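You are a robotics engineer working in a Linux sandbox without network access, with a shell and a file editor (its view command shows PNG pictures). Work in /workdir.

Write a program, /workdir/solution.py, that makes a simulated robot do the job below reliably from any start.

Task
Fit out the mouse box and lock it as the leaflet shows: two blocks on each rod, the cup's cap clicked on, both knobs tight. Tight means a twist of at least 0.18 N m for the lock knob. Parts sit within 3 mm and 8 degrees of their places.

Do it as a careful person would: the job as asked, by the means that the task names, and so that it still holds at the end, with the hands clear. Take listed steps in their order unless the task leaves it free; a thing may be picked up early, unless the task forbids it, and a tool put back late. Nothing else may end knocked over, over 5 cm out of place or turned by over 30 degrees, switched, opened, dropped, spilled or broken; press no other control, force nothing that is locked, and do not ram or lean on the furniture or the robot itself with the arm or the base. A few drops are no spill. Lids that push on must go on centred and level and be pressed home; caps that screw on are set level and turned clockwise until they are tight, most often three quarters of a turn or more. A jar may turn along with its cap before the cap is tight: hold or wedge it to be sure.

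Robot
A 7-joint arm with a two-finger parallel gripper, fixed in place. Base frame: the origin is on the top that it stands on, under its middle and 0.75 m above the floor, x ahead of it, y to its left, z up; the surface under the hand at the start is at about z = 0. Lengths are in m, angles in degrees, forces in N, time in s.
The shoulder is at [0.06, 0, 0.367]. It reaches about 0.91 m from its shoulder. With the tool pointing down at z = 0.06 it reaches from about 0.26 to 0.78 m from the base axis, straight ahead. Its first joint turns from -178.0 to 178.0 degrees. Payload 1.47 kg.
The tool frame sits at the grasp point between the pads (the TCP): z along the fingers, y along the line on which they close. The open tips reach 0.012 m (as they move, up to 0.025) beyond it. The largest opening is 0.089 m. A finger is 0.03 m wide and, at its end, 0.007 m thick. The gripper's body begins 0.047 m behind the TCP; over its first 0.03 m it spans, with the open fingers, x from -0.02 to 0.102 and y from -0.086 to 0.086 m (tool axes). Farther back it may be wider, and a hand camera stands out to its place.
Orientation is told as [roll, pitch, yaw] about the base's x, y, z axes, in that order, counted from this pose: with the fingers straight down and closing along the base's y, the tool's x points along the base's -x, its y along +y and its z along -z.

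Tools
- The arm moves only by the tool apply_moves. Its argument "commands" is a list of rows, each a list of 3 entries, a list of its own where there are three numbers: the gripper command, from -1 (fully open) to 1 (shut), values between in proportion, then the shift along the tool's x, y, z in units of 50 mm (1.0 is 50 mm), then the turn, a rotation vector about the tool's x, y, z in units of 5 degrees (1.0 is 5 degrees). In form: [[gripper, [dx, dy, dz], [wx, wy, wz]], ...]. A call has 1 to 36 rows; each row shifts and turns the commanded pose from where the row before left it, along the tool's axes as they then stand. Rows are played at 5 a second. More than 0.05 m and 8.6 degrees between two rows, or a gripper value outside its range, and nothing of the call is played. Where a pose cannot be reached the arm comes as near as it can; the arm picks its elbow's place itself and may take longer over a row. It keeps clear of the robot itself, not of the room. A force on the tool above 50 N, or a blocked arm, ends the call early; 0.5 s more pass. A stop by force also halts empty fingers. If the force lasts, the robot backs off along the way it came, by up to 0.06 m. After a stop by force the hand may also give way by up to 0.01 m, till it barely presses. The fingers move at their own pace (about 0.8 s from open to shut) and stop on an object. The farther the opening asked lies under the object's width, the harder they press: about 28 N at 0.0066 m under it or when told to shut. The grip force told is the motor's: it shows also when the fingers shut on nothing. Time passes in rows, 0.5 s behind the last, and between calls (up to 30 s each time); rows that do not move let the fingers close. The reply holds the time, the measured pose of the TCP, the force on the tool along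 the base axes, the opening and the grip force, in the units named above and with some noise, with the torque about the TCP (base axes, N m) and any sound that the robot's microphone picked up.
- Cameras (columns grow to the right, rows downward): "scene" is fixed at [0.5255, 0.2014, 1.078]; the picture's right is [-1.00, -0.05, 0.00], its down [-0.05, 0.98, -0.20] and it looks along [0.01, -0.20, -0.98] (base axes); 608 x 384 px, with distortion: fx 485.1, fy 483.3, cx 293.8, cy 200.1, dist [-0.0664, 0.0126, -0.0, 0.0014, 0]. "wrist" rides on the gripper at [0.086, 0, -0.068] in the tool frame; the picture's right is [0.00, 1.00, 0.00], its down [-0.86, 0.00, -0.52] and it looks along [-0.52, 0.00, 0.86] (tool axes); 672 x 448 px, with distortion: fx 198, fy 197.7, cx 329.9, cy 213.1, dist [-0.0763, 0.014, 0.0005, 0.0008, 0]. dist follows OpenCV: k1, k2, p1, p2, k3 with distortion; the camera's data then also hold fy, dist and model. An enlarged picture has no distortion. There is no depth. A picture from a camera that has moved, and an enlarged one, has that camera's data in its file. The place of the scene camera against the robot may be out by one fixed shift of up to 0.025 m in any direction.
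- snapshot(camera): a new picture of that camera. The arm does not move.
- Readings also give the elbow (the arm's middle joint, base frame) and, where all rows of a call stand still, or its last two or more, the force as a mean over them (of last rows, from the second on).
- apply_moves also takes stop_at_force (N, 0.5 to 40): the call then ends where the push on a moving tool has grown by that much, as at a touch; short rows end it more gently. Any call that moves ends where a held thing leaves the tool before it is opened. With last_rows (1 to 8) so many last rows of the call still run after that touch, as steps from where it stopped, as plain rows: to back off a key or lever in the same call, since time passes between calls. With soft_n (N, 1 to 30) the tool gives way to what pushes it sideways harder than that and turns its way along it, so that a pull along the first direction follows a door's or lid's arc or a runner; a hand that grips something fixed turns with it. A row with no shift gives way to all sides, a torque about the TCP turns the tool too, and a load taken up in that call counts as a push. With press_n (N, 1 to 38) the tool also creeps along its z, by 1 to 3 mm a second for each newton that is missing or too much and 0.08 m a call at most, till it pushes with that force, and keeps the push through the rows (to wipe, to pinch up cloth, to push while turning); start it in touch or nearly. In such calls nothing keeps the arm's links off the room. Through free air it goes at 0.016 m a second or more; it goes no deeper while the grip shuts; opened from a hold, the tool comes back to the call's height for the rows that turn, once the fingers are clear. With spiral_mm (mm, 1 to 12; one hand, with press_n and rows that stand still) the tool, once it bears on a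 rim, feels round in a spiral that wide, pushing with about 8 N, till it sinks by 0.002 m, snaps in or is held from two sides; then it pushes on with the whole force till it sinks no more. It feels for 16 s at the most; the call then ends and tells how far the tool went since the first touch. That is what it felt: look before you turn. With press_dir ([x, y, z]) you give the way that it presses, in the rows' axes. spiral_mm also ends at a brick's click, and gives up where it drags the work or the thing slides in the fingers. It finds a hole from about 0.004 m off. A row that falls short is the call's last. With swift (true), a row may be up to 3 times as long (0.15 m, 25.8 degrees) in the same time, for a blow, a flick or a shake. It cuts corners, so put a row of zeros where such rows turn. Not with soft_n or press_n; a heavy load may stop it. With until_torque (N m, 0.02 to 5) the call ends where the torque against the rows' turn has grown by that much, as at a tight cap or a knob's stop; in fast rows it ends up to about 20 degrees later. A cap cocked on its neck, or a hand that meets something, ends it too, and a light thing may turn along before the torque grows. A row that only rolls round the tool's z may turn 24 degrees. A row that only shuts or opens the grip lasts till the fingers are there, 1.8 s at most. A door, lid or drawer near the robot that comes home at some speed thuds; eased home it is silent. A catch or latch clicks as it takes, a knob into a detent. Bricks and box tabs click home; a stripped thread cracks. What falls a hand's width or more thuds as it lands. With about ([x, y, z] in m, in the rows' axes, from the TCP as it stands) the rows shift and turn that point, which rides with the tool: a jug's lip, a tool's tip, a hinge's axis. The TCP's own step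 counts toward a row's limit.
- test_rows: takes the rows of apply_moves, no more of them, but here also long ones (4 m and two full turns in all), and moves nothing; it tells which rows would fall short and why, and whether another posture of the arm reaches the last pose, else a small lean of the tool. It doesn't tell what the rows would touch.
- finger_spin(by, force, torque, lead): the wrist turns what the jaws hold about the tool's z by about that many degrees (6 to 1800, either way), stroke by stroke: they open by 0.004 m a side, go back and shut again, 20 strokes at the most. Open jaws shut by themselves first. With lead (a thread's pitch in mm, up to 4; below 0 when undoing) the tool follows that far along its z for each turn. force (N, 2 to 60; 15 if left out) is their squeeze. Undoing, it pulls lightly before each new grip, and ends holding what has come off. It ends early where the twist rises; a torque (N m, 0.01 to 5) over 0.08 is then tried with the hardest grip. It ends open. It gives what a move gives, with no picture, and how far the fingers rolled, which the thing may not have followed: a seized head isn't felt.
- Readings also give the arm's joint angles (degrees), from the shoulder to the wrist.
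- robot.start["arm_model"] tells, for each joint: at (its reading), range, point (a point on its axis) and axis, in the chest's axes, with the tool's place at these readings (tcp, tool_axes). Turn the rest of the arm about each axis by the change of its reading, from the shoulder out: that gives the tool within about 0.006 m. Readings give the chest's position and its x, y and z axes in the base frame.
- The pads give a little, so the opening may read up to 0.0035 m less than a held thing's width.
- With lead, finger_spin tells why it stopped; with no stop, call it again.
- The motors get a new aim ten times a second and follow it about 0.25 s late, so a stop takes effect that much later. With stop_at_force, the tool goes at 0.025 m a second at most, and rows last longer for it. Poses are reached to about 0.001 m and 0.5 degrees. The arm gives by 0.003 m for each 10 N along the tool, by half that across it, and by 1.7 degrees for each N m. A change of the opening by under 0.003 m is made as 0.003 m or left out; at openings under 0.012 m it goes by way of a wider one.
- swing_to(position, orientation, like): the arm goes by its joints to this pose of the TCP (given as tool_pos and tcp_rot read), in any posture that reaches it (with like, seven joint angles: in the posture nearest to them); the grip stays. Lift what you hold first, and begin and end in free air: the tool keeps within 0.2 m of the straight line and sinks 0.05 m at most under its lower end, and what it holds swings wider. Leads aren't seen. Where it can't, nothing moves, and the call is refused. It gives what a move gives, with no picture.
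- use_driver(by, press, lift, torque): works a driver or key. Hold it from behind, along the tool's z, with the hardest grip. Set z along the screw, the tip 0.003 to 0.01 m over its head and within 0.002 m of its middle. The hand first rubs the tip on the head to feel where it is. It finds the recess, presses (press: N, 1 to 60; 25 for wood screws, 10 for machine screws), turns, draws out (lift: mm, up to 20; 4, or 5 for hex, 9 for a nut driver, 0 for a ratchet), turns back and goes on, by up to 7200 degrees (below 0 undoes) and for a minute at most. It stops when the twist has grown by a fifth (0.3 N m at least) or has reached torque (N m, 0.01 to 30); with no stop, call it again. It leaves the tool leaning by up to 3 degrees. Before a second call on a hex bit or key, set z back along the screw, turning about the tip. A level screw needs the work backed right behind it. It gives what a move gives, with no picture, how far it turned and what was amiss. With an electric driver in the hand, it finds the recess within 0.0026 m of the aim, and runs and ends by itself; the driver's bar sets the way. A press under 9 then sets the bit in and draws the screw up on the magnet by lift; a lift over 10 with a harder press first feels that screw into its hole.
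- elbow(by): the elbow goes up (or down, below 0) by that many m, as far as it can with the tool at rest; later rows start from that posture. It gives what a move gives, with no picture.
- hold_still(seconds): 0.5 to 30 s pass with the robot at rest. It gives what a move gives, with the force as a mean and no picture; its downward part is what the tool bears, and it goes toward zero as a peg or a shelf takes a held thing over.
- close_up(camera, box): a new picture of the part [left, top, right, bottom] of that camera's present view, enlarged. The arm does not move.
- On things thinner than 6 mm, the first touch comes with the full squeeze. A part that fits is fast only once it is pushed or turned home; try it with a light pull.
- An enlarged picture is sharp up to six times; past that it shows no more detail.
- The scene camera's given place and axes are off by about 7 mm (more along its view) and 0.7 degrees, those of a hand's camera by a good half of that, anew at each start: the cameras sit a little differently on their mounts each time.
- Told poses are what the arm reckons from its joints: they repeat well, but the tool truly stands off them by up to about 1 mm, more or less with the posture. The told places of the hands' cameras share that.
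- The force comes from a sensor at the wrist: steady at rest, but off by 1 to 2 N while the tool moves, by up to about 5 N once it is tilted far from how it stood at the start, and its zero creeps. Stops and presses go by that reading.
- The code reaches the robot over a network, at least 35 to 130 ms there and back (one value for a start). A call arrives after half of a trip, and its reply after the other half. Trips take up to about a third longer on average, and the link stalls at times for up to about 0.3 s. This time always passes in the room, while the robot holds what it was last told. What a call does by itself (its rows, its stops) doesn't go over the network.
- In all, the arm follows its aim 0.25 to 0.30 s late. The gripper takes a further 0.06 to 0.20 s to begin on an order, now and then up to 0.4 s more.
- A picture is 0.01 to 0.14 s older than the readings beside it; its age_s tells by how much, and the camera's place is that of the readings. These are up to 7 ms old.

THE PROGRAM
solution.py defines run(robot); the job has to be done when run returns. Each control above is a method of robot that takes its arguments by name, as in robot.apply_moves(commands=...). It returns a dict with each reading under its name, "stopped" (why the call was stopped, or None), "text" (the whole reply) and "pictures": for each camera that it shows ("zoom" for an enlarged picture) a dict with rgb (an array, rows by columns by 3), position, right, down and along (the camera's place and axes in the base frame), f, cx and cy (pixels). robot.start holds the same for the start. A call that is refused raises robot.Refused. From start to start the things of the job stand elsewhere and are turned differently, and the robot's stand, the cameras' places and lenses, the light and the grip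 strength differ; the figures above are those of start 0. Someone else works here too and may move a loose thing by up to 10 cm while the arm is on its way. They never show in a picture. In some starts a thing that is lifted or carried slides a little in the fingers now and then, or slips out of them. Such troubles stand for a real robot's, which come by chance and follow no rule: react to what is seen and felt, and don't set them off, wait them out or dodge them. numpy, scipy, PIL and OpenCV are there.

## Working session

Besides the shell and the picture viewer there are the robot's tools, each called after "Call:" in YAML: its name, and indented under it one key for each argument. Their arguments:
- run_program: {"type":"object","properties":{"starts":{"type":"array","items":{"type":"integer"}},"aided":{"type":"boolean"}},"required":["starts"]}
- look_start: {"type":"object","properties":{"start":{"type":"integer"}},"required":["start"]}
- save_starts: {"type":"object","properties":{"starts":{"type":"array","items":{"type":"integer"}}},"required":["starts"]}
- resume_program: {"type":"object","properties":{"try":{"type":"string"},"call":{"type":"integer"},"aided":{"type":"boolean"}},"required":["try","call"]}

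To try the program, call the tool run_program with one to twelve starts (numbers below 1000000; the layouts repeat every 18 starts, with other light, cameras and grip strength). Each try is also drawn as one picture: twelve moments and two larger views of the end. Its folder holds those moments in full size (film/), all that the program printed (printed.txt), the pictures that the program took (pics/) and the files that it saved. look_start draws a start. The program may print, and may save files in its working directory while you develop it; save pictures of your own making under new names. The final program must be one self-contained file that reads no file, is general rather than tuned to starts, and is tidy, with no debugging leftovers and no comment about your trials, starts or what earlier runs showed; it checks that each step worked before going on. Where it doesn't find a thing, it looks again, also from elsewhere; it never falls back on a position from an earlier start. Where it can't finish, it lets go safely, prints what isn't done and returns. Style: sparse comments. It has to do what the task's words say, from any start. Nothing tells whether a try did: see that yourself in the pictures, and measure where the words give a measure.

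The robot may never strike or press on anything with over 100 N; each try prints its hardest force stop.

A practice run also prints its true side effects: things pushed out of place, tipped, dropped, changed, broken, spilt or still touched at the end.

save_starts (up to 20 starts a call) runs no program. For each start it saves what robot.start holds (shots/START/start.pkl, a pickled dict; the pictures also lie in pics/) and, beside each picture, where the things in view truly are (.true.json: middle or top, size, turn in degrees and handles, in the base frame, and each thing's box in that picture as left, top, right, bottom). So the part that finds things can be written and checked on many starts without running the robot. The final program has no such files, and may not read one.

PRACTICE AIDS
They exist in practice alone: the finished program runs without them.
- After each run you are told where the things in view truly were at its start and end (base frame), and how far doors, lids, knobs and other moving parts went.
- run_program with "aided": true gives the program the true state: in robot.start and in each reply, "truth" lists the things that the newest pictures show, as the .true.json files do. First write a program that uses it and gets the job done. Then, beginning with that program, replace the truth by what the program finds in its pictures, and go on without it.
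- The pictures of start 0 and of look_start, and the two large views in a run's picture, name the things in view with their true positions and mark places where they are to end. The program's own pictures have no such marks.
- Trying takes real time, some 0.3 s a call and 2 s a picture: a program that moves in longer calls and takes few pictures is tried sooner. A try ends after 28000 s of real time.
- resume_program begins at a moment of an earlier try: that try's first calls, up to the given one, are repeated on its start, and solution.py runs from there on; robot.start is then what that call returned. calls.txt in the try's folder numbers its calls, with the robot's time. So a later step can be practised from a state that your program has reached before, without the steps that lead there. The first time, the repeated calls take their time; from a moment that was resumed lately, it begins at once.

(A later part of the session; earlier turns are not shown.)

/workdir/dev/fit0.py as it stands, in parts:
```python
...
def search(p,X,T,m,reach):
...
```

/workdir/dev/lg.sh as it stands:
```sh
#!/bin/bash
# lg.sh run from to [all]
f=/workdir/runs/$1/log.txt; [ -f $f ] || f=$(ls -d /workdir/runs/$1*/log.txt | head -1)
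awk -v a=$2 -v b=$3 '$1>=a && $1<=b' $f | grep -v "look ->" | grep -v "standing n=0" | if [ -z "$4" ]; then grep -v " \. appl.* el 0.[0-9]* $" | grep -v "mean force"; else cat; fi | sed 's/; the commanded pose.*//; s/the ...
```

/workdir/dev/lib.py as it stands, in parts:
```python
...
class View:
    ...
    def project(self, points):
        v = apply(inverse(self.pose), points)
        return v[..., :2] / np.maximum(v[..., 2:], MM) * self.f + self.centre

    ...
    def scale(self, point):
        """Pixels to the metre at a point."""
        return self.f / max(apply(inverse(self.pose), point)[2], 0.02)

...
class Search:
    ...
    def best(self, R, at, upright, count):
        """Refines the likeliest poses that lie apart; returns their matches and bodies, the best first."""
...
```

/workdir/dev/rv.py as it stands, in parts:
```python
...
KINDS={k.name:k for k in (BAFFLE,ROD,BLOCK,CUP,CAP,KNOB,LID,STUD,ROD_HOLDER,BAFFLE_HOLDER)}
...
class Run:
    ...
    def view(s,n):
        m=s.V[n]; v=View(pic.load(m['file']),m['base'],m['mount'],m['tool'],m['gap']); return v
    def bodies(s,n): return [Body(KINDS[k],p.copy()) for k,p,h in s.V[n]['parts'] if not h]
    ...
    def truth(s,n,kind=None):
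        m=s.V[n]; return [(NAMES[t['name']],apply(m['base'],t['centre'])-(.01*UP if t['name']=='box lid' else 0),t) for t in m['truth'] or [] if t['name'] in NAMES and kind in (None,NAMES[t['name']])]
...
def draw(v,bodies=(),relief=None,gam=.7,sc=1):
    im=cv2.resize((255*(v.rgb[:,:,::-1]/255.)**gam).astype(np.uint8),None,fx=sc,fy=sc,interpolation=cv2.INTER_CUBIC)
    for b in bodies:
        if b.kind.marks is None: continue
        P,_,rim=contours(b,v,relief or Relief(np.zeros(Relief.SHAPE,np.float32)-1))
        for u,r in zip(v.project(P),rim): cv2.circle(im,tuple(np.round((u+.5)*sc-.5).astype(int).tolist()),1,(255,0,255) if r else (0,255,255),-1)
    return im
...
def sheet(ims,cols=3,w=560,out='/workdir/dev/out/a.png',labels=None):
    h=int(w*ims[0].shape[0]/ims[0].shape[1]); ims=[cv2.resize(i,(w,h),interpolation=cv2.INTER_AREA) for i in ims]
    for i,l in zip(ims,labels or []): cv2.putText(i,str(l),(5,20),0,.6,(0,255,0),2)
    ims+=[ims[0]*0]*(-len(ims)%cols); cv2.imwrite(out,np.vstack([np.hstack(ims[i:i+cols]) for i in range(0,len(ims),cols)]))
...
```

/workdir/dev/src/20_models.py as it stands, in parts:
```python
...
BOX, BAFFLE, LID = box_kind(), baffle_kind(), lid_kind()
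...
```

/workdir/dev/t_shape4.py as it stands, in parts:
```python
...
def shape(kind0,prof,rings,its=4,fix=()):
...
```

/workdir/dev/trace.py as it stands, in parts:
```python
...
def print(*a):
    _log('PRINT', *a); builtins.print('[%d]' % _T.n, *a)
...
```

Call:
run_program:
  starts: [18,19,20,21,24,27]
  aided: true

```text
start 18: the program ran to its end; ended at 1167 s after 774 calls; force stops 0; side effects: none; picture: runs/017_start18/film.png
truly, at the start (base frame, m): baffle middle [0.627, 0.015, 0.03], turned 180.0 degrees; bait rod middle [0.38, -0.21, 0.029], turned 180.0 degrees; bait block middle [0.383, -0.065, 0.013], turned -35.0 degrees; bait block middle [0.706, -0.02, 0.013], turned -45.0 degrees; baffle middle [0.503, 0.015, 0.03], turned 180.0 degrees; bait rod middle [0.325, -0.21, 0.029], turned 180.0 degrees; bait block middle [0.418, 0.026, 0.013], turned 166.0 degrees; bait block middle [0.311, -0.127, 0.013], turned 98.0 degrees; lure cup middle [0.574, 0.067, 0.018], turned 99.0 degrees; box lid middle [0.844, -0.048, 0.017], turned 80.0 degrees; lock knob middle [0.216, -0.174, 0.014], turned -108.0 degrees; lock knob middle [0.216, -0.103, 0.014], turned 19.0 degrees; vented cap middle [0.279, -0.052, 0.01], turned -100.0 degrees; mouse box kit board middle [0.565, -0.09, 0.01], turned 180.0 degrees; mouse box middle [0.565, -0.135, 0.051], turned 180.0 degrees
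truly, at the end (base frame, m): baffle middle [0.632, -0.058, 0.029], turned 180.0 degrees; bait block middle [0.383, -0.065, 0.013], turned -35.0 degrees; baffle middle [0.508, -0.058, 0.029], turned 180.0 degrees; bait block middle [0.311, -0.127, 0.013], turned 98.0 degrees; lure cup middle [0.386, 0.035, 0.022], turned -165.0 degrees; box lid middle [0.564, -0.136, 0.093], turned 180.0 degrees; lock knob middle [0.685, -0.135, 0.093], turned -57.0 degrees; lock knob middle [0.364, -0.132, 0.019], turned -89.0 degrees; vented cap middle [0.279, -0.052, 0.01], turned -100.0 degrees; leaflet middle [0.325, -0.37, 0.133], turned 180.0 degrees; mouse box middle [0.565, -0.135, 0.051], turned 180.0 degrees; mouse box kit board middle [0.565, -0.09, 0.01], turned 180.0 degrees; old toothbrush middle [0.09, -0.18, 0.008], turned -176.0 degrees; blue cold water paddle middle [0.648, -0.45, 0.2], turned to -0.0 degrees (shut 0.0, open 20.0)
truly, parts that move: blue cold water paddle turns from 0 (shut) to 20 (open) degrees: -0 at the start, -0 to -0 on the way, -0 at the end; red hot water paddle turns from 0 (shut) to 20 (open) degrees: -0 at the start, -0 to -0 on the way, -0 at the end; spray bottle trigger turns from 0 (shut) to 20 (open) degrees: -0 at the start, -0 to -0 on the way, -0 at the end
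[71] INJECT baffle 0.51
[72] the baffle slipped out
[120] the baffle was not found
[120] GIVEN UP ('baffle', 1, 0)
[131] INJECT baffle 0.51
[132] the baffle slipped out
[199] the baffle was not found
[199] GIVEN UP ('baffle', -1, 0)
[210] INJECT rod 0.58
[211] the rod slipped out
[223] the rod cannot be gripped
[265] the rod is not where it was
[277] the rod cannot be gripped
[315] the rod was not between the fingers
[330] the rod is not where it was
[353] the rod was not between the fingers
[365] GIVEN UP ('rod', -1, 0)
[416] INJECT cup 0.81
[417] the cup slipped out
[456] the cup was set down to be gripped anew
[492] the cup was set down to be gripped anew
[535] the cup was set down to be gripped anew
[566] the cup was set down to be gripped anew
[588] GIVEN UP ('cup', 0, 0)
[655] the knob is not where it was
[678] INJECT knob 0.91
[679] the knob slipped out
[772] the knob was not found
[772] GIVEN UP ('knob', -2, 0)
[774] The box is fitted out and locked.
calls 774 pics 202 cpu 126 rss 300

start 19: the program ran to its end; ended at 1061 s after 556 calls; force stops 0; side effects: none; picture: runs/017_start19/film.png
truly, at the start (base frame, m): baffle middle [0.433, 0.454, 0.03], turned -135.0 degrees; bait rod middle [0.417, 0.12, 0.029], turned -135.0 degrees; bait block middle [0.359, 0.17, 0.013], turned -153.0 degrees; bait block middle [0.283, 0.269, 0.013], turned 38.0 degrees; baffle middle [0.345, 0.366, 0.03], turned -135.0 degrees; bait rod middle [0.378, 0.081, 0.029], turned -135.0 degrees; bait block middle [0.327, 0.122, 0.013], turned -135.0 degrees; bait block middle [0.3, 0.214, 0.013], turned 172.0 degrees; lure cup middle [0.238, 0.324, 0.018], turned -14.0 degrees; box lid middle [0.65, 0.509, 0.017], turned -45.0 degrees; lock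 knob middle [0.283, 0.078, 0.014], turned -135.0 degrees; lock knob middle [0.222, 0.089, 0.014], turned -77.0 degrees; vented cap middle [0.212, 0.219, 0.01], turned -135.0 degrees
truly, at the end (base frame, m): bait block middle [0.327, 0.122, 0.013], turned -135.0 degrees; bait block middle [0.3, 0.214, 0.013], turned 172.0 degrees; lure cup middle [0.251, 0.315, 0.022], turned 75.0 degrees; box lid middle [0.495, 0.306, 0.093], turned -135.0 degrees; lock knob middle [0.58, 0.389, 0.093], turned 158.0 degrees; lock knob middle [0.41, 0.219, 0.093], turned -102.0 degrees; vented cap middle [0.212, 0.219, 0.01], turned -135.0 degrees; mouse box middle [0.495, 0.304, 0.051], turned -135.0 degrees; mouse box kit board middle [0.463, 0.336, 0.01], turned -135.0 degrees; leaflet middle [0.491, -0.032, 0.133], turned -135.0 degrees; old toothbrush middle [0.191, -0.064, 0.008], turned -131.0 degrees
[133] INJECT rod 0.84
[134] the rod slipped out
[146] the rod cannot be gripped
[158] the rod cannot be gripped
[180] the rod was not between the fingers
[192] the rod cannot be gripped
[204] GIVEN UP ('rod', -1, 0)
[257] INJECT cup 0.80
[258] the cup slipped out
[298] the cup was set down to be gripped anew
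[329] the cup was set down to be gripped anew
[370] the cup was set down to be gripped anew
[410] the cup was set down to be gripped anew
[432] GIVEN UP ('cup', 0, 0)
[505] the knob slipped out
[556] The box is fitted out and locked.
calls 556 pics 126 cpu 88 rss 294

start 20: the program ran to its end; ended at 638 s after 480 calls; force stops 0; side effects: none; picture: runs/017_start20/film.png
truly, at the start (base frame, m): baffle middle [0.397, 0.419, 0.03], turned -135.0 degrees; bait rod middle [0.382, 0.085, 0.029], turned -135.0 degrees; bait block middle [0.326, 0.134, 0.013], turned 113.0 degrees; bait block middle [0.247, 0.141, 0.013], turned 81.0 degrees; baffle middle [0.31, 0.331, 0.03], turned -135.0 degrees; bait rod middle [0.343, 0.046, 0.029], turned -135.0 degrees; bait block middle [0.307, 0.074, 0.013], turned -157.0 degrees; bait block middle [0.273, 0.246, 0.013], turned 71.0 degrees; lure cup middle [0.304, 0.397, 0.018], turned -175.0 degrees; box lid middle [0.674, 0.463, 0.017], turned -48.0 degrees; lock knob middle [0.241, 0.021, 0.014], turned -91.0 degrees; lock knob middle [0.206, 0.062, 0.014], turned -3.0 degrees; vented cap middle [0.177, 0.184, 0.01], turned -135.0 degrees; leaflet middle [0.456, -0.067, 0.133], turned -135.0 degrees; blue cold water paddle middle [0.741, 0.105, 0.2], turned to -0.0 degrees (shut 0.0, open 20.0); mouse box middle [0.46, 0.269, 0.051], turned -135.0 degrees
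truly, at the end (base frame, m): baffle middle [0.497, 0.323, 0.056], turned -135.0 degrees; bait rod middle [0.45, 0.515, 0.008], turned -100.0 degrees; bait block middle [0.326, 0.134, 0.013], turned 113.0 degrees; bait block middle [0.247, 0.141, 0.013], turned 81.0 degrees; baffle middle [0.406, 0.232, 0.056], turned -135.0 degrees; bait rod middle [0.527, 0.294, 0.055], turned -118.0 degrees; bait block middle [0.527, 0.295, 0.067], turned -163.0 degrees; bait block middle [0.527, 0.294, 0.051], turned 26.0 degrees; box lid middle [0.613, 0.357, 0.061], turned -67.0 degrees; lock knob middle [0.241, 0.021, 0.014], turned -91.0 degrees; lock knob middle [0.206, 0.062, 0.014], turned -3.0 degrees; vented cap middle [0.485, 0.243, 0.055], turned -39.0 degrees; mouse box middle [0.46, 0.269, 0.051], turned -135.0 degrees; blue cold water paddle middle [0.741, 0.105, 0.2], turned to -0.0 degrees (shut 0.0, open 20.0); mouse box kit board middle [0.428, 0.301, 0.01], turned -135.0 degrees; red hot water paddle middle [0.816, 0.175, 0.2], turned to -0.0 degrees (shut 0.0, open 20.0)
truly, parts that move: blue cold water paddle turns from 0 (shut) to 20 (open) degrees: -0 at the start, -0 to -0 on the way, -0 at the end; red hot water paddle turns from 0 (shut) to 20 (open) degrees: -0 at the start, -0 to -0 on the way, -0 at the end
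[113] INJECT rod 0.79
[114] the rod slipped out
[126] the rod cannot be gripped
[157] the rod was set down to be gripped anew
[190] the rod cannot be gripped
[202] the rod cannot be gripped
[215] the rod cannot be gripped
[230] the rod is not where it was
[242] the rod cannot be gripped
[254] GIVEN UP ('rod', -1, 0)
[307] INJECT cup 0.92
[308] the cup slipped out
[353] INJECT cap 0.74
[354] the cap slipped out
[410] INJECT lid 0.55
[411] the lid slipped out
[478] the lid was not found
[478] GIVEN UP ('lid', 0, 0)
[480] Not done: knob, knob
calls 480 pics 124 cpu 95 rss 330

start 21: the program ran to its end; ended at 729 s after 574 calls; force stops 0; side effects: none; picture: runs/017_start21/film.png
truly, at the start (base frame, m): baffle middle [0.433, 0.454, 0.03], turned -135.0 degrees; bait rod middle [0.417, 0.12, 0.029], turned -135.0 degrees; bait block middle [0.267, 0.27, 0.013], turned -78.0 degrees; bait block middle [0.329, 0.234, 0.013], turned 51.0 degrees; baffle middle [0.345, 0.366, 0.03], turned -135.0 degrees; bait rod middle [0.378, 0.081, 0.029], turned -135.0 degrees; bait block middle [0.347, 0.158, 0.013], turned -73.0 degrees; bait block middle [0.233, 0.314, 0.013], turned -62.0 degrees; lure cup middle [0.272, 0.361, 0.018], turned -27.0 degrees; box lid middle [0.65, 0.509, 0.017], turned -45.0 degrees; lock knob middle [0.304, 0.052, 0.014], turned -17.0 degrees; lock knob middle [0.253, 0.14, 0.014], turned 91.0 degrees; vented cap middle [0.212, 0.219, 0.01], turned -135.0 degrees; mouse box middle [0.495, 0.304, 0.051], turned -135.0 degrees; mouse box kit board middle [0.463, 0.336, 0.01], turned -135.0 degrees; blue cold water paddle middle [0.776, 0.14, 0.2], turned to -0.0 degrees (shut 0.0, open 20.0)
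truly, at the end (base frame, m): baffle middle [0.532, 0.358, 0.056], turned -135.0 degrees; bait rod middle [0.493, 0.228, 0.034], turned 166.0 degrees; bait block middle [0.267, 0.27, 0.013], turned -78.0 degrees; bait block middle [0.562, 0.33, 0.051], turned -24.0 degrees; baffle middle [0.423, 0.292, 0.033], turned -134.0 degrees; bait rod middle [0.562, 0.329, 0.055], turned -116.0 degrees; bait block middle [0.347, 0.158, 0.013], turned -73.0 degrees; bait block middle [0.562, 0.329, 0.067], turned -135.0 degrees; lure cup middle [0.521, 0.279, 0.044], turned 36.0 degrees; box lid middle [0.624, 0.419, 0.064], turned -66.0 degrees; lock knob middle [0.304, 0.052, 0.014], turned -17.0 degrees; lock knob middle [0.253, 0.14, 0.014], turned 91.0 degrees; vented cap middle [0.521, 0.279, 0.055], turned 129.0 degrees; mouse box middle [0.495, 0.304, 0.051], turned -135.0 degrees; blue cold water paddle middle [0.776, 0.14, 0.2], turned to -0.0 degrees (shut 0.0, open 20.0); mouse box kit board middle [0.463, 0.336, 0.01], turned -135.0 degrees
truly, parts that move: blue cold water paddle turns from 0 (shut) to 20 (open) degrees: -0 at the start, -0 to -0 on the way, -0 at the end; red hot water paddle turns from 0 (shut) to 20 (open) degrees: -0 at the start, -0 to -0 on the way, -0 at the end; spray bottle trigger turns from 0 (shut) to 20 (open) degrees: -0 at the start, -0 to -0 on the way, -0 at the end
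[87] INJECT baffle 0.79
[88] the baffle slipped out
[100] the baffle cannot be gripped
[113] the baffle cannot be gripped
[125] the baffle cannot be gripped
[137] the baffle cannot be gripped
[149] GIVEN UP ('baffle', -1, 0)
[160] INJECT rod 0.44
[161] the rod slipped out
[182] the rod cannot be gripped
[227] the rod was not between the fingers
[240] the rod cannot be gripped
[265] the rod was not between the fingers
[278] the rod cannot be gripped
[291] the rod cannot be gripped
[304] GIVEN UP ('rod', -1, 0)
[359] INJECT cup 0.76
[360] the cup slipped out
[403] the cup was set down to be gripped anew
[456] INJECT cap 0.41
[457] the cap slipped out
[512] INJECT lid 0.44
[513] the lid slipped out
[572] the lid was not found
[572] GIVEN UP ('lid', 0, 0)
[574] Not done: knob, knob
calls 574 pics 147 cpu 124 rss 296

start 24: the program ran to its end; ended at 1332 s after 744 calls; force stops 0; side effects: none; picture: runs/017_start24/film.png
truly, at the start (base frame, m): baffle middle [0.627, 0.015, 0.03], turned 180.0 degrees; bait rod middle [0.38, -0.21, 0.029], turned 180.0 degrees; bait block middle [0.38, -0.145, 0.013], turned 180.0 degrees; bait block middle [0.703, 0.024, 0.013], turned 13.0 degrees; baffle middle [0.503, 0.015, 0.03], turned 180.0 degrees; bait block middle [0.333, 0.069, 0.013], turned 19.0 degrees; bait block middle [0.318, -0.083, 0.013], turned 180.0 degrees; lure cup middle [0.544, 0.063, 0.018], turned 37.0 degrees; box lid middle [0.82, -0.1, 0.017], turned -90.0 degrees; lock knob middle [0.266, -0.169, 0.014], turned 124.0 degrees; lock knob middle [0.255, -0.083, 0.014], turned 180.0 degrees; vented cap middle [0.305, 0.005, 0.01], turned 180.0 degrees; leaflet middle [0.325, -0.37, 0.133], turned 180.0 degrees; spray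 bottle trigger middle [-0.058, -0.181, 0.225], turned to -0.0 degrees (shut 0.0, open 20.0); old toothbrush middle [0.09, -0.18, 0.008], turned -176.0 degrees; mouse box middle [0.565, -0.135, 0.051], turned 180.0 degrees
truly, at the end (base frame, m): bait block middle [0.333, 0.069, 0.013], turned 19.0 degrees; box lid middle [0.566, -0.135, 0.093], turned 180.0 degrees; lock knob middle [0.685, -0.135, 0.093], turned 79.0 degrees; lock knob middle [0.445, -0.135, 0.093], turned 177.0 degrees; mouse box middle [0.565, -0.135, 0.051], turned 180.0 degrees; mouse box kit board middle [0.565, -0.09, 0.01], turned 180.0 degrees; leaflet middle [0.325, -0.37, 0.133], turned 180.0 degrees; blue cold water paddle middle [0.648, -0.45, 0.2], turned to -0.0 degrees (shut 0.0, open 20.0); old toothbrush middle [0.09, -0.18, 0.008], turned -176.0 degrees; red hot water paddle middle [0.75, -0.454, 0.2], turned to -0.0 degrees (shut 0.0, open 20.0)
truly, parts that move: spray bottle trigger turns from 0 (shut) to 20 (open) degrees: -0 at the start, -0 to -0 on the way, -0 at the end; blue cold water paddle turns from 0 (shut) to 20 (open) degrees: -0 at the start, -0 to -0 on the way, -0 at the end; red hot water paddle turns from 0 (shut) to 20 (open) degrees: -0 at the start, -0 to -0 on the way, -0 at the end
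[65] INJECT baffle 0.65
[66] the baffle slipped out
[203] INJECT block 0.85
[204] the block slipped out
[270] INJECT block 0.72
[271] the block slipped out
[283] the block cannot be gripped
[295] the block cannot be gripped
[307] the block cannot be gripped
[320] the block cannot be gripped
[333] GIVEN UP ('block', 1, 4)
[333] the block cannot be gripped
[346] the block cannot be gripped
[359] the block cannot be gripped
[372] the block cannot be gripped
[385] the block cannot be gripped
[398] GIVEN UP ('block', -1, 4)
[409] INJECT cup 0.80
[410] the cup slipped out
[458] INJECT cap 0.55
[459] the cap slipped out
[472] the cap cannot be gripped
[484] the cap cannot be gripped
[546] the cap does not go in
[550] the cap was put down
[591] the cap is not where it was put
[603] GIVEN UP ('cap', 0, 0)
[606] the lid is not where it was
[690] INJECT knob 0.96
[691] the knob slipped out
[744] The box is fitted out and locked.
calls 744 pics 168 cpu 127 rss 296

start 27: the program ran to its end; ended at 1265 s after 662 calls; force stops 0; side effects: none; picture: runs/017_start27/film.png
truly, at the start (base frame, m): baffle middle [0.433, 0.454, 0.03], turned -135.0 degrees; bait rod middle [0.417, 0.12, 0.029], turned -135.0 degrees; bait block middle [0.387, 0.159, 0.013], turned -127.0 degrees; bait block middle [0.223, 0.31, 0.013], turned 39.0 degrees; baffle middle [0.345, 0.366, 0.03], turned -135.0 degrees; bait rod middle [0.378, 0.081, 0.029], turned -135.0 degrees; bait block middle [0.322, 0.132, 0.013], turned -168.0 degrees; bait block middle [0.284, 0.166, 0.013], turned -135.0 degrees; lure cup middle [0.284, 0.245, 0.018], turned 138.0 degrees; box lid middle [0.662, 0.546, 0.017], turned -50.0 degrees; lock knob middle [0.281, 0.042, 0.014],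 turned -37.0 degrees; lock knob middle [0.239, 0.122, 0.014], turned -135.0 degrees; vented cap middle [0.212, 0.219, 0.01], turned -135.0 degrees; leaflet middle [0.491, -0.032, 0.133], turned -135.0 degrees; mouse box middle [0.495, 0.304, 0.051], turned -135.0 degrees; mouse box kit board middle [0.463, 0.336, 0.01], turned -135.0 degrees
truly, at the end (base frame, m): bait block middle [0.322, 0.132, 0.013], turned -168.0 degrees; bait block middle [0.283, 0.166, 0.013], turned -135.0 degrees; lure cup middle [0.251, 0.317, 0.022], turned 75.0 degrees; box lid middle [0.497, 0.304, 0.093], turned -135.0 degrees; lock knob middle [0.581, 0.388, 0.093], turned -99.0 degrees; lock knob middle [0.411, 0.219, 0.093], turned 139.0 degrees; vented cap middle [0.212, 0.219, 0.01], turned -135.0 degrees; mouse box middle [0.496, 0.304, 0.051], turned -135.0 degrees; mouse box kit board middle [0.463, 0.336, 0.01], turned -135.0 degrees; leaflet middle [0.491, -0.032, 0.133], turned -135.0 degrees; blue cold water paddle middle [0.776, 0.14, 0.2], turned to -0.0 degrees (shut 0.0, open 20.0); old toothbrush middle [0.191, -0.064, 0.008], turned -131.0 degrees; red hot water paddle middle [0.852, 0.21, 0.2], turned to -0.0 degrees (shut 0.0, open 20.0)
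truly, parts that move: blue cold water paddle turns from 0 (shut) to 20 (open) degrees: -0 at the start, -0 to -0 on the way, -0 at the end; red hot water paddle turns from 0 (shut) to 20 (open) degrees: -0 at the start, -0 to -0 on the way, -0 at the end
[72] INJECT baffle 0.96
[73] the baffle slipped out
[143] INJECT rod 0.74
[144] the rod slipped out
[159] the rod is not where it was
[182] the rod slipped out
[216] the rod cannot be gripped
[228] the rod cannot be gripped
[240] the rod cannot be gripped
[252] the rod cannot be gripped
[276] the rod was not between the fingers
[288] GIVEN UP ('rod', -1, 0)
[320] INJECT block 0.60
[321] the block slipped out
[366] INJECT cup 0.66
[367] the cup slipped out
[399] the cup was set down to be gripped anew
[429] the cup was set down to be gripped anew
[471] the cup was set down to be gripped anew
[502] the cup was set down to be gripped anew
[524] GIVEN UP ('cup', 0, 0)
[598] INJECT knob 0.40
[599] the knob slipped out
[662] The box is fitted out and locked.
calls 662 pics 152 cpu 129 rss 294
```

```bash
cd /workdir && W=200 dev/lg.sh 017_start19 257 375 | grep -v "track_box\|mouth\|elbow\|fetch\|hunt (" | head -70
```

```text
257   36  deliver cup
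257   36   INJECT cup 0.80
258   36  PRINT the cup slipped out
261   36   best -> cup standing n=14513 0.53 [ 69. -28.  44.] t0; 0.26 [ 64. -26.  92.] t0; 0.26 [ 6. -3. 44.] t0
261   37   best -> cup fallen n=200000 0.68 [ -3. -40.  46.] t172; 0.67 [  0. -41.  50.] t171; 0.65 [  0. -41.  49.] t8; 0.42 [-73.  28.  93.] t153; 0.41 [ 56. -28.  88.] t9; 0.39 [58. 32. 47.] t102
261   37   inspect ('cup', array([ -2.6, -40.5,  46.4]), 0.03)
270   38    best -> cup standing n=705 0.38 [ -0. -39.  44.] t0; 0.35 [ -1. -39.  44.] t0; 0.13 [-35. -47.  44.] t0
270   39    best -> cup fallen n=92510 0.49 [ -2. -38.  36.] t26; 0.48 [ -1. -36.  35.] t161; 0.46 [ -1. -36.  35.] t161; 0.46 [ -0. -38.  36.] t24; 0.45 [ -1. -37.  30.] t10; 0.44 [ -1. -39.  41.] t1
270   39   inspect -> None
270   39   inspect ('cup', array([ -0.7, -29.3,  40.9]), 0.06)
279   40    best -> cup standing n=2817 0.31 [  1. -38.  44.] t0; 0.19 [ 6.  1. 44.] t0; 0.13 [ 34. -46.  44.] t0
279   42    best -> cup fallen n=208000 0.76 [ 6.  1. 49.] t90; 0.43 [ -1. -39.  34.] t18; 0.41 [ -1. -38.  38.] t16; 0.40 [ -1. -37.  32.] t18; 0.39 [ -1. -39.  38.] t159; 0.38 [ -1. -37.  33.] t15
279   42   inspect -> cup [ 6.5  1.4 48.8] tilt 89.6 err [-0.3  0.7  0.5] tilt 90
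279   42   note -> cup [ 6.5  1.4 48.8] tilt 89.6 err [-0.3  0.7  0.5] tilt 90
279   42  hunt -> cup [ 6.5  1.4 48.8] tilt 89.6 err [-0.3  0.7  0.5] tilt 90
280   47   reachable -> cost 10.6 to [-165.   180.    24.3] w 34 in hand [-10.    0.   20.6] lean 20 open 46/46
282   47   refit -> 0.98 cup [ 6.6  1.2 48.7] tilt 89.1 err [-0.2  0.6  0.5] tilt 90
283   49   reachable -> cost 10.3 to [-165.   180.    24.3] w 34 in hand [-10.    0.   22.6] lean 19 open 46/46
289   49   look_in_hand -> True 0.79 hand [-10.6  -0.5  23.3] axis [-53.7  -0.  -19.9] cup [ 6.4  1.6 48.2] tilt 88.9 err [ 0.3  0.2 -0.1] tilt 90
290   49  deliver cup
292   49   look_in_hand -> True 0.84 hand [-11.9  -0.4  23.5] axis [-53.7  -0.  -19.9] cup [-164.9  179.5   46.7] tilt 27.8 err [-1.5 -0.3 -0.5] tilt 151
292   49   set_down [-147.3  196.9   33.9]
296   49    . apply 9 {'stop_at_force': 7} [-147.   198.    33.9] F [-0.4, 0.4, 0.1] gap 34.0 J [44, 52, 28, 102, -36, 78, 3] el 0.51 ["stopped in row 8: F
296   49   set_down -> True off [0.3 1.  0. ]
298   49  PRINT the cup was set down to be gripped anew
301   50   best -> cup standing n=15373 0.69 [-158.  188.   18.] t0; 0.45 [-253.  143.   28.] t0; 0.40 [-200.   82.   34.] t0
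301   50   best -> cup fallen n=200000 0.79 [-159.  187.   18.] t171; 0.79 [-159.  187.   20.] t172; 0.78 [-251.  141.   42.] t150; 0.73 [-252.  141.   41.] t149; 0.63 [-251.  141.   42.] t31; 0.62 [-
301   50   inspect ('cup', array([-159.2,  187. ,   18.4]), 0.03)
310   51    best -> cup standing n=705 0.54 [-157.  188.   18.] t0; 0.54 [-157.  188.   18.] t0; 0.21 [-161.  182.   18.] t0
310   52    best -> cup fallen n=84510 0.78 [-157.  188.   19.] t179; 0.77 [-157.  188.   19.] t179; 0.56 [-157.  188.   19.] t0; 0.56 [-157.  188.   19.] t0; 0.55 [-157.  188.   19.] t1; 0.40 [-159. 
310   52   inspect -> cup [-157.5  187.6   19.3] tilt 179.5 err [0.2 0.7 1.1] tilt 180
310   52   note -> cup [-157.5  187.6   19.3] tilt 179.5 err [0.2 0.7 1.1] tilt 180
310   52  hunt -> cup [-157.5  187.6   19.3] tilt 179.5 err [0.2 0.7 1.1] tilt 180
311   54   reachable -> cost 16.7 to [-165.   180.    22.1] w 34 in hand [-0.   0.  24.7] lean 40 open 46/46
313   54   refit -> 0.72 cup [-156.7  187.3   19. ] tilt 179.6 err [1.  0.4 0.8] tilt 180
314   55   reachable -> cost 16.6 to [-165.   180.    22.1] w 34 in hand [-0.   0.  24.7] lean 40 open 46/46
320   55   look_in_hand -> True 0.85 hand [-0.4 -0.6 25.1] axis [37.3 -0.4 43.5] cup [-157.   187.7   18.8] tilt 179.4 err [0.7 0.8 0.5] tilt 180
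321   55  deliver cup
323   56   look_in_hand -> True 0.83 hand [-1.2  0.1 25.8] axis [38.1 -0.4 42.8] cup [-164.9  179.6   42.3] tilt 88.9 err [-0.2 -0.2 -0.9] tilt 91
323   56   set_down [-171.4  197.7   39.9]
327   56    . apply 9 {'stop_at_force': 7} [-171.2  198.    39.5] F [-0.6, 0.1, 0.3] gap 33.6 J [90, 36, -6, 132, -60, 51, 150] el 0.57 ["stopped in row 9: F
327   56   set_down -> True off [ 0.3  0.4 -0.4]
329   56  PRINT the cup was set down to be gripped anew
332   56   best -> cup standing n=15373 0.51 [-253.  143.   28.] t0; 0.35 [-201.   83.   34.] t0; 0.26 [-126.   65.   41.] t0
332   57   best -> cup fallen n=200000 0.80 [-250.  141.   44.] t152; 0.73 [-253.  146.   38.] t155; 0.63 [-168.  181.   20.] t160; 0.61 [-253.  142.   33.] t15; 0.59 [-251.  144.   39.] t14; 0.57 [-2
332   57   inspect ('cup', array([-250.3,  141.4,   43.8]), 0.03)
342   58    best -> cup standing n=705 0.31 [-263.  141.   28.] t0; 0.28 [-257.  135.   28.] t0; 0.27 [-257.  135.   28.] t0
342   59    best -> cup fallen n=84510 0.43 [-260.  138.   30.] t155; 0.41 [-260.  140.   28.] t163; 0.37 [-260.  139.   30.] t158; 0.37 [-259.  139.   27.] t25; 0.33 [-260.  139.   21.] t20; 0.29 [-2
342   59   inspect -> None
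342   59   inspect ('cup', array([-164.7,  180.4,   15. ]), 0.06)
351   59    best -> cup standing n=2817 0.31 [-166.  177.   18.] t0; 0.29 [-166.  177.   18.] t0; 0.27 [-168.  180.   18.] t0
351   61    best -> cup fallen n=200000 0.69 [-167.  179.   23.] t90; 0.39 [-165.  177.   25.] t171; 0.37 [-167.  176.   25.] t133; 0.37 [-164.  178.   18.] t93; 0.33 [-168.  175.   24.] t148; 0.30 [-
351   61   inspect -> cup [-166.6  179.3   23.3] tilt 89.9 err [0.2 0.2 1.1] tilt 90
351   61   note -> cup [-166.6  179.3   23.3] tilt 89.9 err [0.2 0.2 1.1] tilt 90
351   61  hunt -> cup [-166.6  179.3   23.3] tilt 89.9 err [0.2 0.2 1.1] tilt 90
352   66   reachable -> cost 6.8 to [-165.   180.    24.3] w 34 in hand [ 0.   0.  14.6] lean 20 open 46/46
354   66   refit -> 0.79 cup [-167.   178.8   23.2] tilt 88.8 err [-0.2 -0.3  1. ] tilt 90
355   68   reachable -> cost 6.7 to [-165.   180.    24.3] w 34 in hand [-0.   0.  16.6] lean 29 open 46/46
361   68   look_in_hand -> True 0.90 hand [ 0.  -0.5 17.5] axis [-49.2  -0.1 -29.4] cup [-166.1  178.9   22.4] tilt 87.9 err [0.  0.5 0.2] tilt 91
362   68  deliver cup
364   68   look_in_hand -> True 0.90 hand [-0.8 -0.5 18.5] axis [-49.   -0.1 -29.6] cup [-165.7  181.7   45.9] tilt 27.5 err [-0.2  1.2 -0.3] tilt 151
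364   68   set_down [-156.4  174.6   39.8]
368   68    . apply 9 {'stop_at_force': 7} [-155.6  174.7   40. ] F [-0.1, 0.5, 1.2] gap 33.2 J [26, 38, 23, 123, 2, 48, 31] el 0.57 ["stopped in row 9: F
368   68   set_down -> True off [0.8 0.1 0.2]
370   68  PRINT the cup was set down to be gripped anew
373   68   best -> cup standing n=15373 0.69 [-156.  176.   18.] t0; 0.45 [-253.  143.   28.] t0; 0.38 [-199.   82.   34.] t0
373   69   best -> cup fallen n=200000 0.88 [-252.  143.   34.] t169; 0.75 [-253.  141.   39.] t149; 0.64 [-158.  172.   25.] t19; 0.64 [-256.  144.   35.] t30; 0.63 [-155.  177.   19.] t10; 0.62 [-25
373   69   inspect ('cup', array([-252.3,  143.4,   34.2]), 0.03)
```

```bash
cd /workdir && cat > dev/drops.py <<'E'
import sys,re; sys.path.insert(0,'/workdir/dev')
from rv import *
# drops.py RUNPREFIX : first good picture of every dropped part
ims=[];labels=[]
for d in sorted(glob.glob('/workdir/runs/%s*'%sys.argv[1])):
    r=Run(d)
    for l in open(d+'/log.txt'):
        m=re.search(r'PRINT the (\w+) slipped out',l)
        if not m or len(sys.argv)>2 and m.group(1) not in sys.argv[2:]: continue
        n=int(l.split()[0]); kind=KINDS[m.group(1)]; best=None
        for k in [k for k in r.V if k>n][:12]:
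            known=[b.at for b in r.bodies(min(x for x in r.V if x>n)) if b.kind is kind]
            if 'fetch' in r.V[k]['caller']: break
            for _,p,t in r.truth(k,kind):
                if all(np.linalg.norm(p-q)>.008 for q in known):
                    v=r.view(k); u=v.project(p); h,w=v.rgb.shape[:2]
                    if 60<u[0]<w-60 and 60<u[1]<h-60 and (best is None or v.scale(p)>best[0]*1.2): best=v.scale(p),k,p,t,u
        if best is None: print(d[-7:],n,kind.name,'not seen'); continue
        s,k,p,t,u=best; im=np.pad(draw(r.view(k),gam=.6),((600,600),(600,600),(0,0))); h=int(s*(.06 if kind is not LID else .17)); x,y=(u+600).astype(int)
        ims.append(cv2.resize(im[y-h:y+h,x-h:x+h],(300,300),interpolation=cv2.INTER_CUBIC)); labels.append('%s/%d %s'%(d[-2:],k,kind.name))
        print(d[-7:],n,k,kind.name,(p*1e3).round(),t.get('tilt'))
sheet(ims,6,280,labels=labels)
E
python dev/drops.py 017
```

```text
start18 72 78 baffle [68. 77. 28.] 12
start18 132 138 baffle [68. 77. 28.] 12
start18 211 214 rod [-39. -23.  33.] 90
start18 417 423 cup [-40.  -9.  49.] 103
start18 679 685 knob [-200.    5.   18.] 90
start19 134 137 rod [-83. -40.  55.] 0
start19 258 264 cup [ 7.  1. 48.] 90
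start19 505 511 knob [-304.   31.   14.] 0
start20 114 120 rod [ 10. -37.  39.] 76
start20 308 314 cup [ 5. -5. 49.] 22
start20 354 360 cap [-50.  36.  36.] 0
start20 411 414 lid [172. -46.  51.] 40
start21 88 94 baffle [-59.  42.  32.] 90
start21 161 164 rod [-54. -53.  33.] 90
start21 360 366 cup [-1. -2. 47.] 90
start21 457 463 cap [-142.   94.    9.] 0
start21 513 516 lid [173. -11.  53.] 45
start24 66 72 baffle [ 70. 105.   7.] 90
start24 204 210 block [ 78. -10.  39.] 0
start24 271 277 block [-34. -10.  39.] 0
start24 410 417 cup [-2. -3. 49.] 19
start24 459 465 cap [-64.  40.  36.] 180
start24 691 697 knob [-122.   -2.  100.] 27
start27 73 79 baffle [72. 12. 77.] 50
start27 144 150 rod [ -4. -22.  41.] 73
start27 182 185 rod [ -2. -26.  40.] 76
start27 321 327 block [-24. 114.  13.] 180
start27 367 373 cup [-47.  47.  48.] 90
start27 599 605 knob [-227.   37.   17.] 40
```

View /workdir/dev/out/a.png

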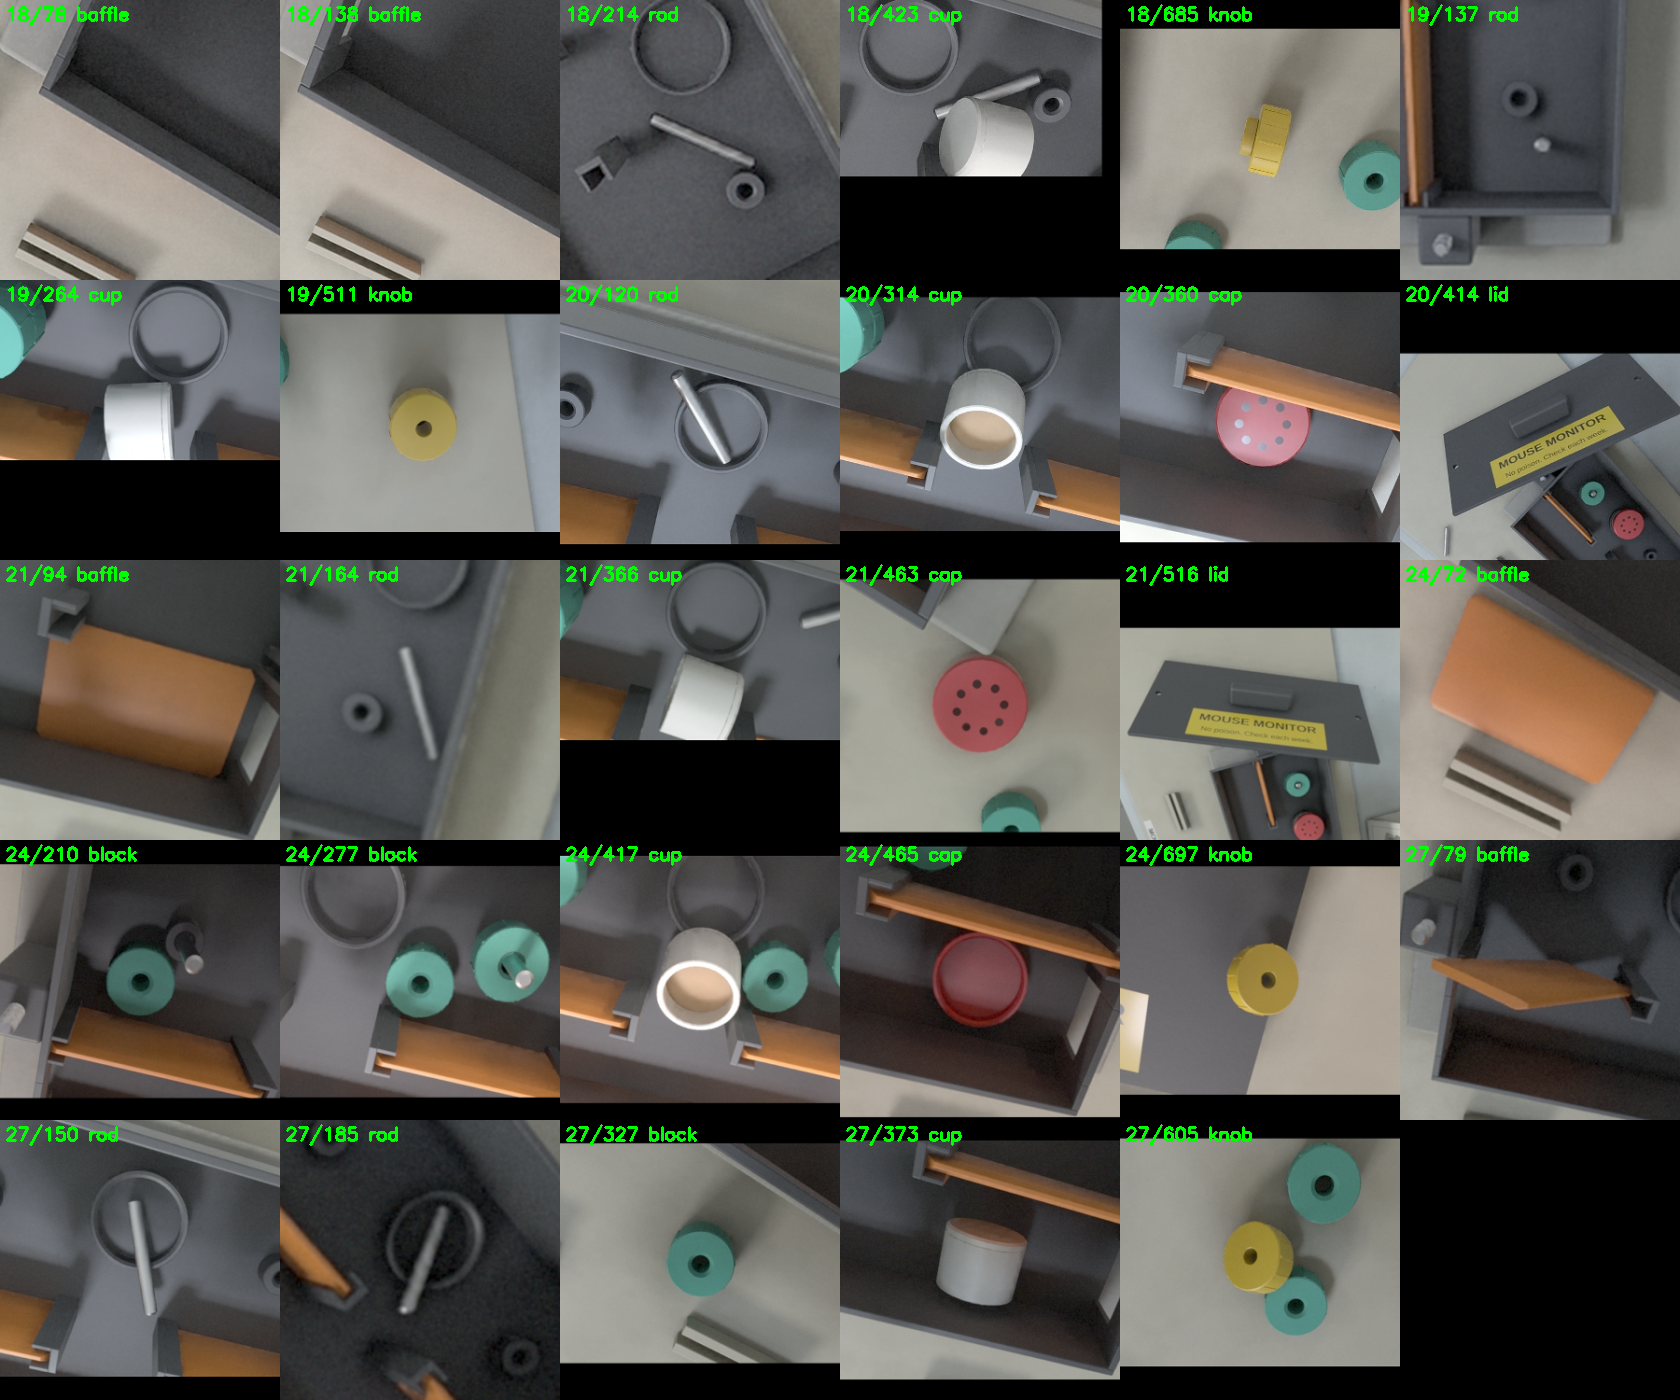

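```bash
cd /workdir && for f in runs/01[2-7]_*/log.txt; do grep -B3 "slipped out" $f | grep "left the tool" | cut -c1-75 | sed "s|^|${f:5:11} |"; done; for p in 014 015 016; do python dev/drops.py $p 2>/dev/null; done; W=200 dev/lg.sh 017_start18 211 277 | grep -v "track_box\|mouth\|elbow\|fetch\|hunt \|standing\|note" | head -24; W=200 dev/lg.sh 017_start18 679 700 | grep -v "track_box\|mouth\|elbow\|fetch\|hunt \|note" | head -14
```

```text
013_start6/ 102   17   . apply 27  [ 38.2 105.7 143.1] F [-0.3, 0.4, 0.2] gap 0.0 J [-1
013_start6/ 163   40   . apply 26  [-88.8 147.8  75.3] F [0.4, -0.2, 0.1] gap 0.0 J [48
013_start6/ 242   67    . apply 3 {'press_n': 10, 'spiral_mm': 4} [-61.8 137.3  60.4] F
015_start26 151  101   . apply 17  [ 58.3 -29.8 128.7] F [0.5, -0.5, -0.1] gap 0.0 J [2
016_start18 224   11   . apply 13  [-174.7  -13.6  113.4] F [0.2, -0.7, 0.7] gap 0.0 J 
016_start23 291   16   . apply 4  [245.4  -8.5  55.1] F [0.6, -1.2, 3.2] gap 0.0 J [31,
017_start19 505   85   . apply 15  [-260.8   20.    85.6] F [0.3, 0.7, -0.1] gap 0.0 J 
017_start27 182   37   . apply 4  [117.1  67.5 118.4] F [0.7, 0.3, 1.0] gap 0.0 J [72, 
start22 264 268 cap [-261.  140.    9.] 0
start26 151 157 block [ 42. -23.  45.] 90
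start18 224 230 block [-198.   -7.   11.] 0
start23 291 294 lid [255.  -5.   7.] 0
start26 72 78 baffle [61. 12. 76.] 45
211   16  PRINT the rod slipped out
214   17   best -> rod fallen n=200000 0.75 [ 95.  29. 102.] t32; 0.65 [-97.  35. 100.] t46; 0.64 [ 63. -31.  65.] t18; 0.63 [-89.   3.  98.] t46; 0.62 [-116.  -38.   77.] t74; 0.53 [-38. -24.  35.] t
214   17   inspect ('rod', array([ 95.4,  28.6, 101.6]), 0.03)
223   18    best -> rod fallen n=16902 0.47 [114.  47.  38.] t86; 0.45 [104.  42.  82.] t90; 0.38 [110.  46.  72.] t51; 0.36 [84. 46. 33.] t82; 0.33 [114.  34.  42.] t52; 0.33 [111.  46.  45.] t61
223   18   inspect -> rod [113.8  47.2  38.1] tilt 86.4 err [152.4  70.2   5.3] tilt 90
223   23  PRINT the rod cannot be gripped
226   24   best -> rod fallen n=200000 0.92 [ 69. 136.  28.] t90; 0.91 [ 57. 141.   8.] t86; 0.91 [-22.  73.  83.] t53; 0.90 [ 61. 137.  24.] t88; 0.88 [ 63. 144.  20.] t89; 0.87 [ 66. 142.  29.] t71
226   24   inspect ('rod', array([ 69.3, 136.3,  27.6]), 0.03)
235   25    best -> rod fallen n=16902 0.65 [ 63. 149.  31.] t89; 0.65 [ 65. 155.  15.] t90; 0.64 [ 61. 155.  15.] t90; 0.52 [ 61. 145.  17.] t88; 0.47 [ 60. 139.  18.] t81; 0.45 [ 64. 145.  16.] t85
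235   25   inspect -> rod [ 62.7 148.7  31.5] tilt 89.2 err [101.4 171.7  -1.4] tilt 90
236   26   reachable -> cost 0.0 to [ 65. -30.  55.] w 6 in hand [ 0.   0.  30.7] lean 0 open 18/18
238   26   refit -> 0.91 rod [-240.4  -74.1   28.9] tilt 0.2 err [-0.6 -1.   1.1] tilt 0
239   26   reachable -> cost 0.0 to [ 65. -30.  55.] w 6 in hand [ 0.   0.  30.7] lean 0 open 18/18
245   26   look_in_hand -> True 0.55 hand [ 0.   1.1 30.6] axis [ -0.3   0.3 -57.3] rod [-240.5  -74.8   28.8] tilt 0.3 err [-0.7 -0.8  1. ] tilt 0
246   26  deliver rod
248   26   look_in_hand -> True 0.98 hand [-0.1  0.3 30.5] axis [ -0.3   0.4 -57.3] rod [ 64.  -29.1  89.8] tilt 0.1 err [-0.4 -0.7  1.9] tilt 0
248   26   set_down [ 65.5 -30.   85.8]
252   26    . apply 13 {'stop_at_force': 5} [ 65.7 -30.1  85.8] F [0.1, -0.4, 1.2] gap 6.0 J [-42, 49, 32, 95, -34, 46, -6] el 0.53 ["stopped in row 13: F
252   26   set_down -> True off [ 0.2 -0.1  0. ]
254   26   confirm rod [ 65.3 -30.7  55.4] tilt 0.3 err [  1.   -2.2 -32.5] tilt 0
256   26    refit -> 0.68 rod [ 66.8 -30.6  55.3] tilt 0.3 err [ 1.5 -1.1  1.5] tilt 0
257   31   reachable -> cost 12.7 to [-64.8 -30.5  55.3] w 6 in hand [-12.    0.   30.2] lean 32 open 18/18
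260   31   . swing 0 {'position': [0.4498157053584377, 0.0128775468245092, 0.32], 'orientation': [0, 0, 181.6398440543009], 'like': [1.639844054300902, 0, 0, 115, 0, 65, 0]} [-114.5  149.5  318.5] F [
262   31   refit -> 0.43 rod [ 55.7 145.4  31.4] tilt 89.3 err [ -9.7 174.8 -22.4] tilt 0
679  107  PRINT the knob slipped out
682  107   best -> knob standing n=2424 0.36 [-204.    4.   14.] t0; 0.35 [ 8. 33. 93.] t0; 0.26 [-19.  32.  93.] t0
682  108   best -> knob fallen n=200000 0.52 [-204.    4.   20.] t85; 0.47 [-204.    4.   20.] t140; 0.47 [-203.    4.   21.] t141; 0.42 [-200.    3.   16.] t18; 0.40 [-206.    4.   14.] t9; 0.34 [  3
682  108   inspect ('knob', array([-204.2,    3.8,   19.9]), 0.03)
691  108    best -> knob standing n=510 0.26 [-205.    4.   14.] t0; 0.24 [-205.    4.   14.] t0; 0.24 [-206.    4.   14.] t0
691  109    best -> knob fallen n=61140 0.36 [-202.    4.   20.] t103; 0.30 [-204.    4.   20.] t105; 0.26 [-202.    4.   17.] t44; 0.26 [-202.    4.   17.] t45; 0.22 [-202.    4.   19.] t145; 0.21 [-
691  109   inspect -> None
691  109   inspect ('knob', array([-115. ,   -1.1,   41. ]), 0.06)
700  110    best -> knob standing n=157 0.12 [-64.  39.  93.] t0; 0.12 [-63.  32.  93.] t0
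700  111    best -> knob fallen n=27290 0.32 [-68.  33.  99.] t91; 0.31 [-68.  33.  99.] t90; 0.27 [-66.  31.  97.] t82; 0.20 [-68.  33.  99.] t89; 0.15 [-69.  36.  96.] t81; 0.14 [-68.  36.  96.] t65
700  111   inspect -> None
```

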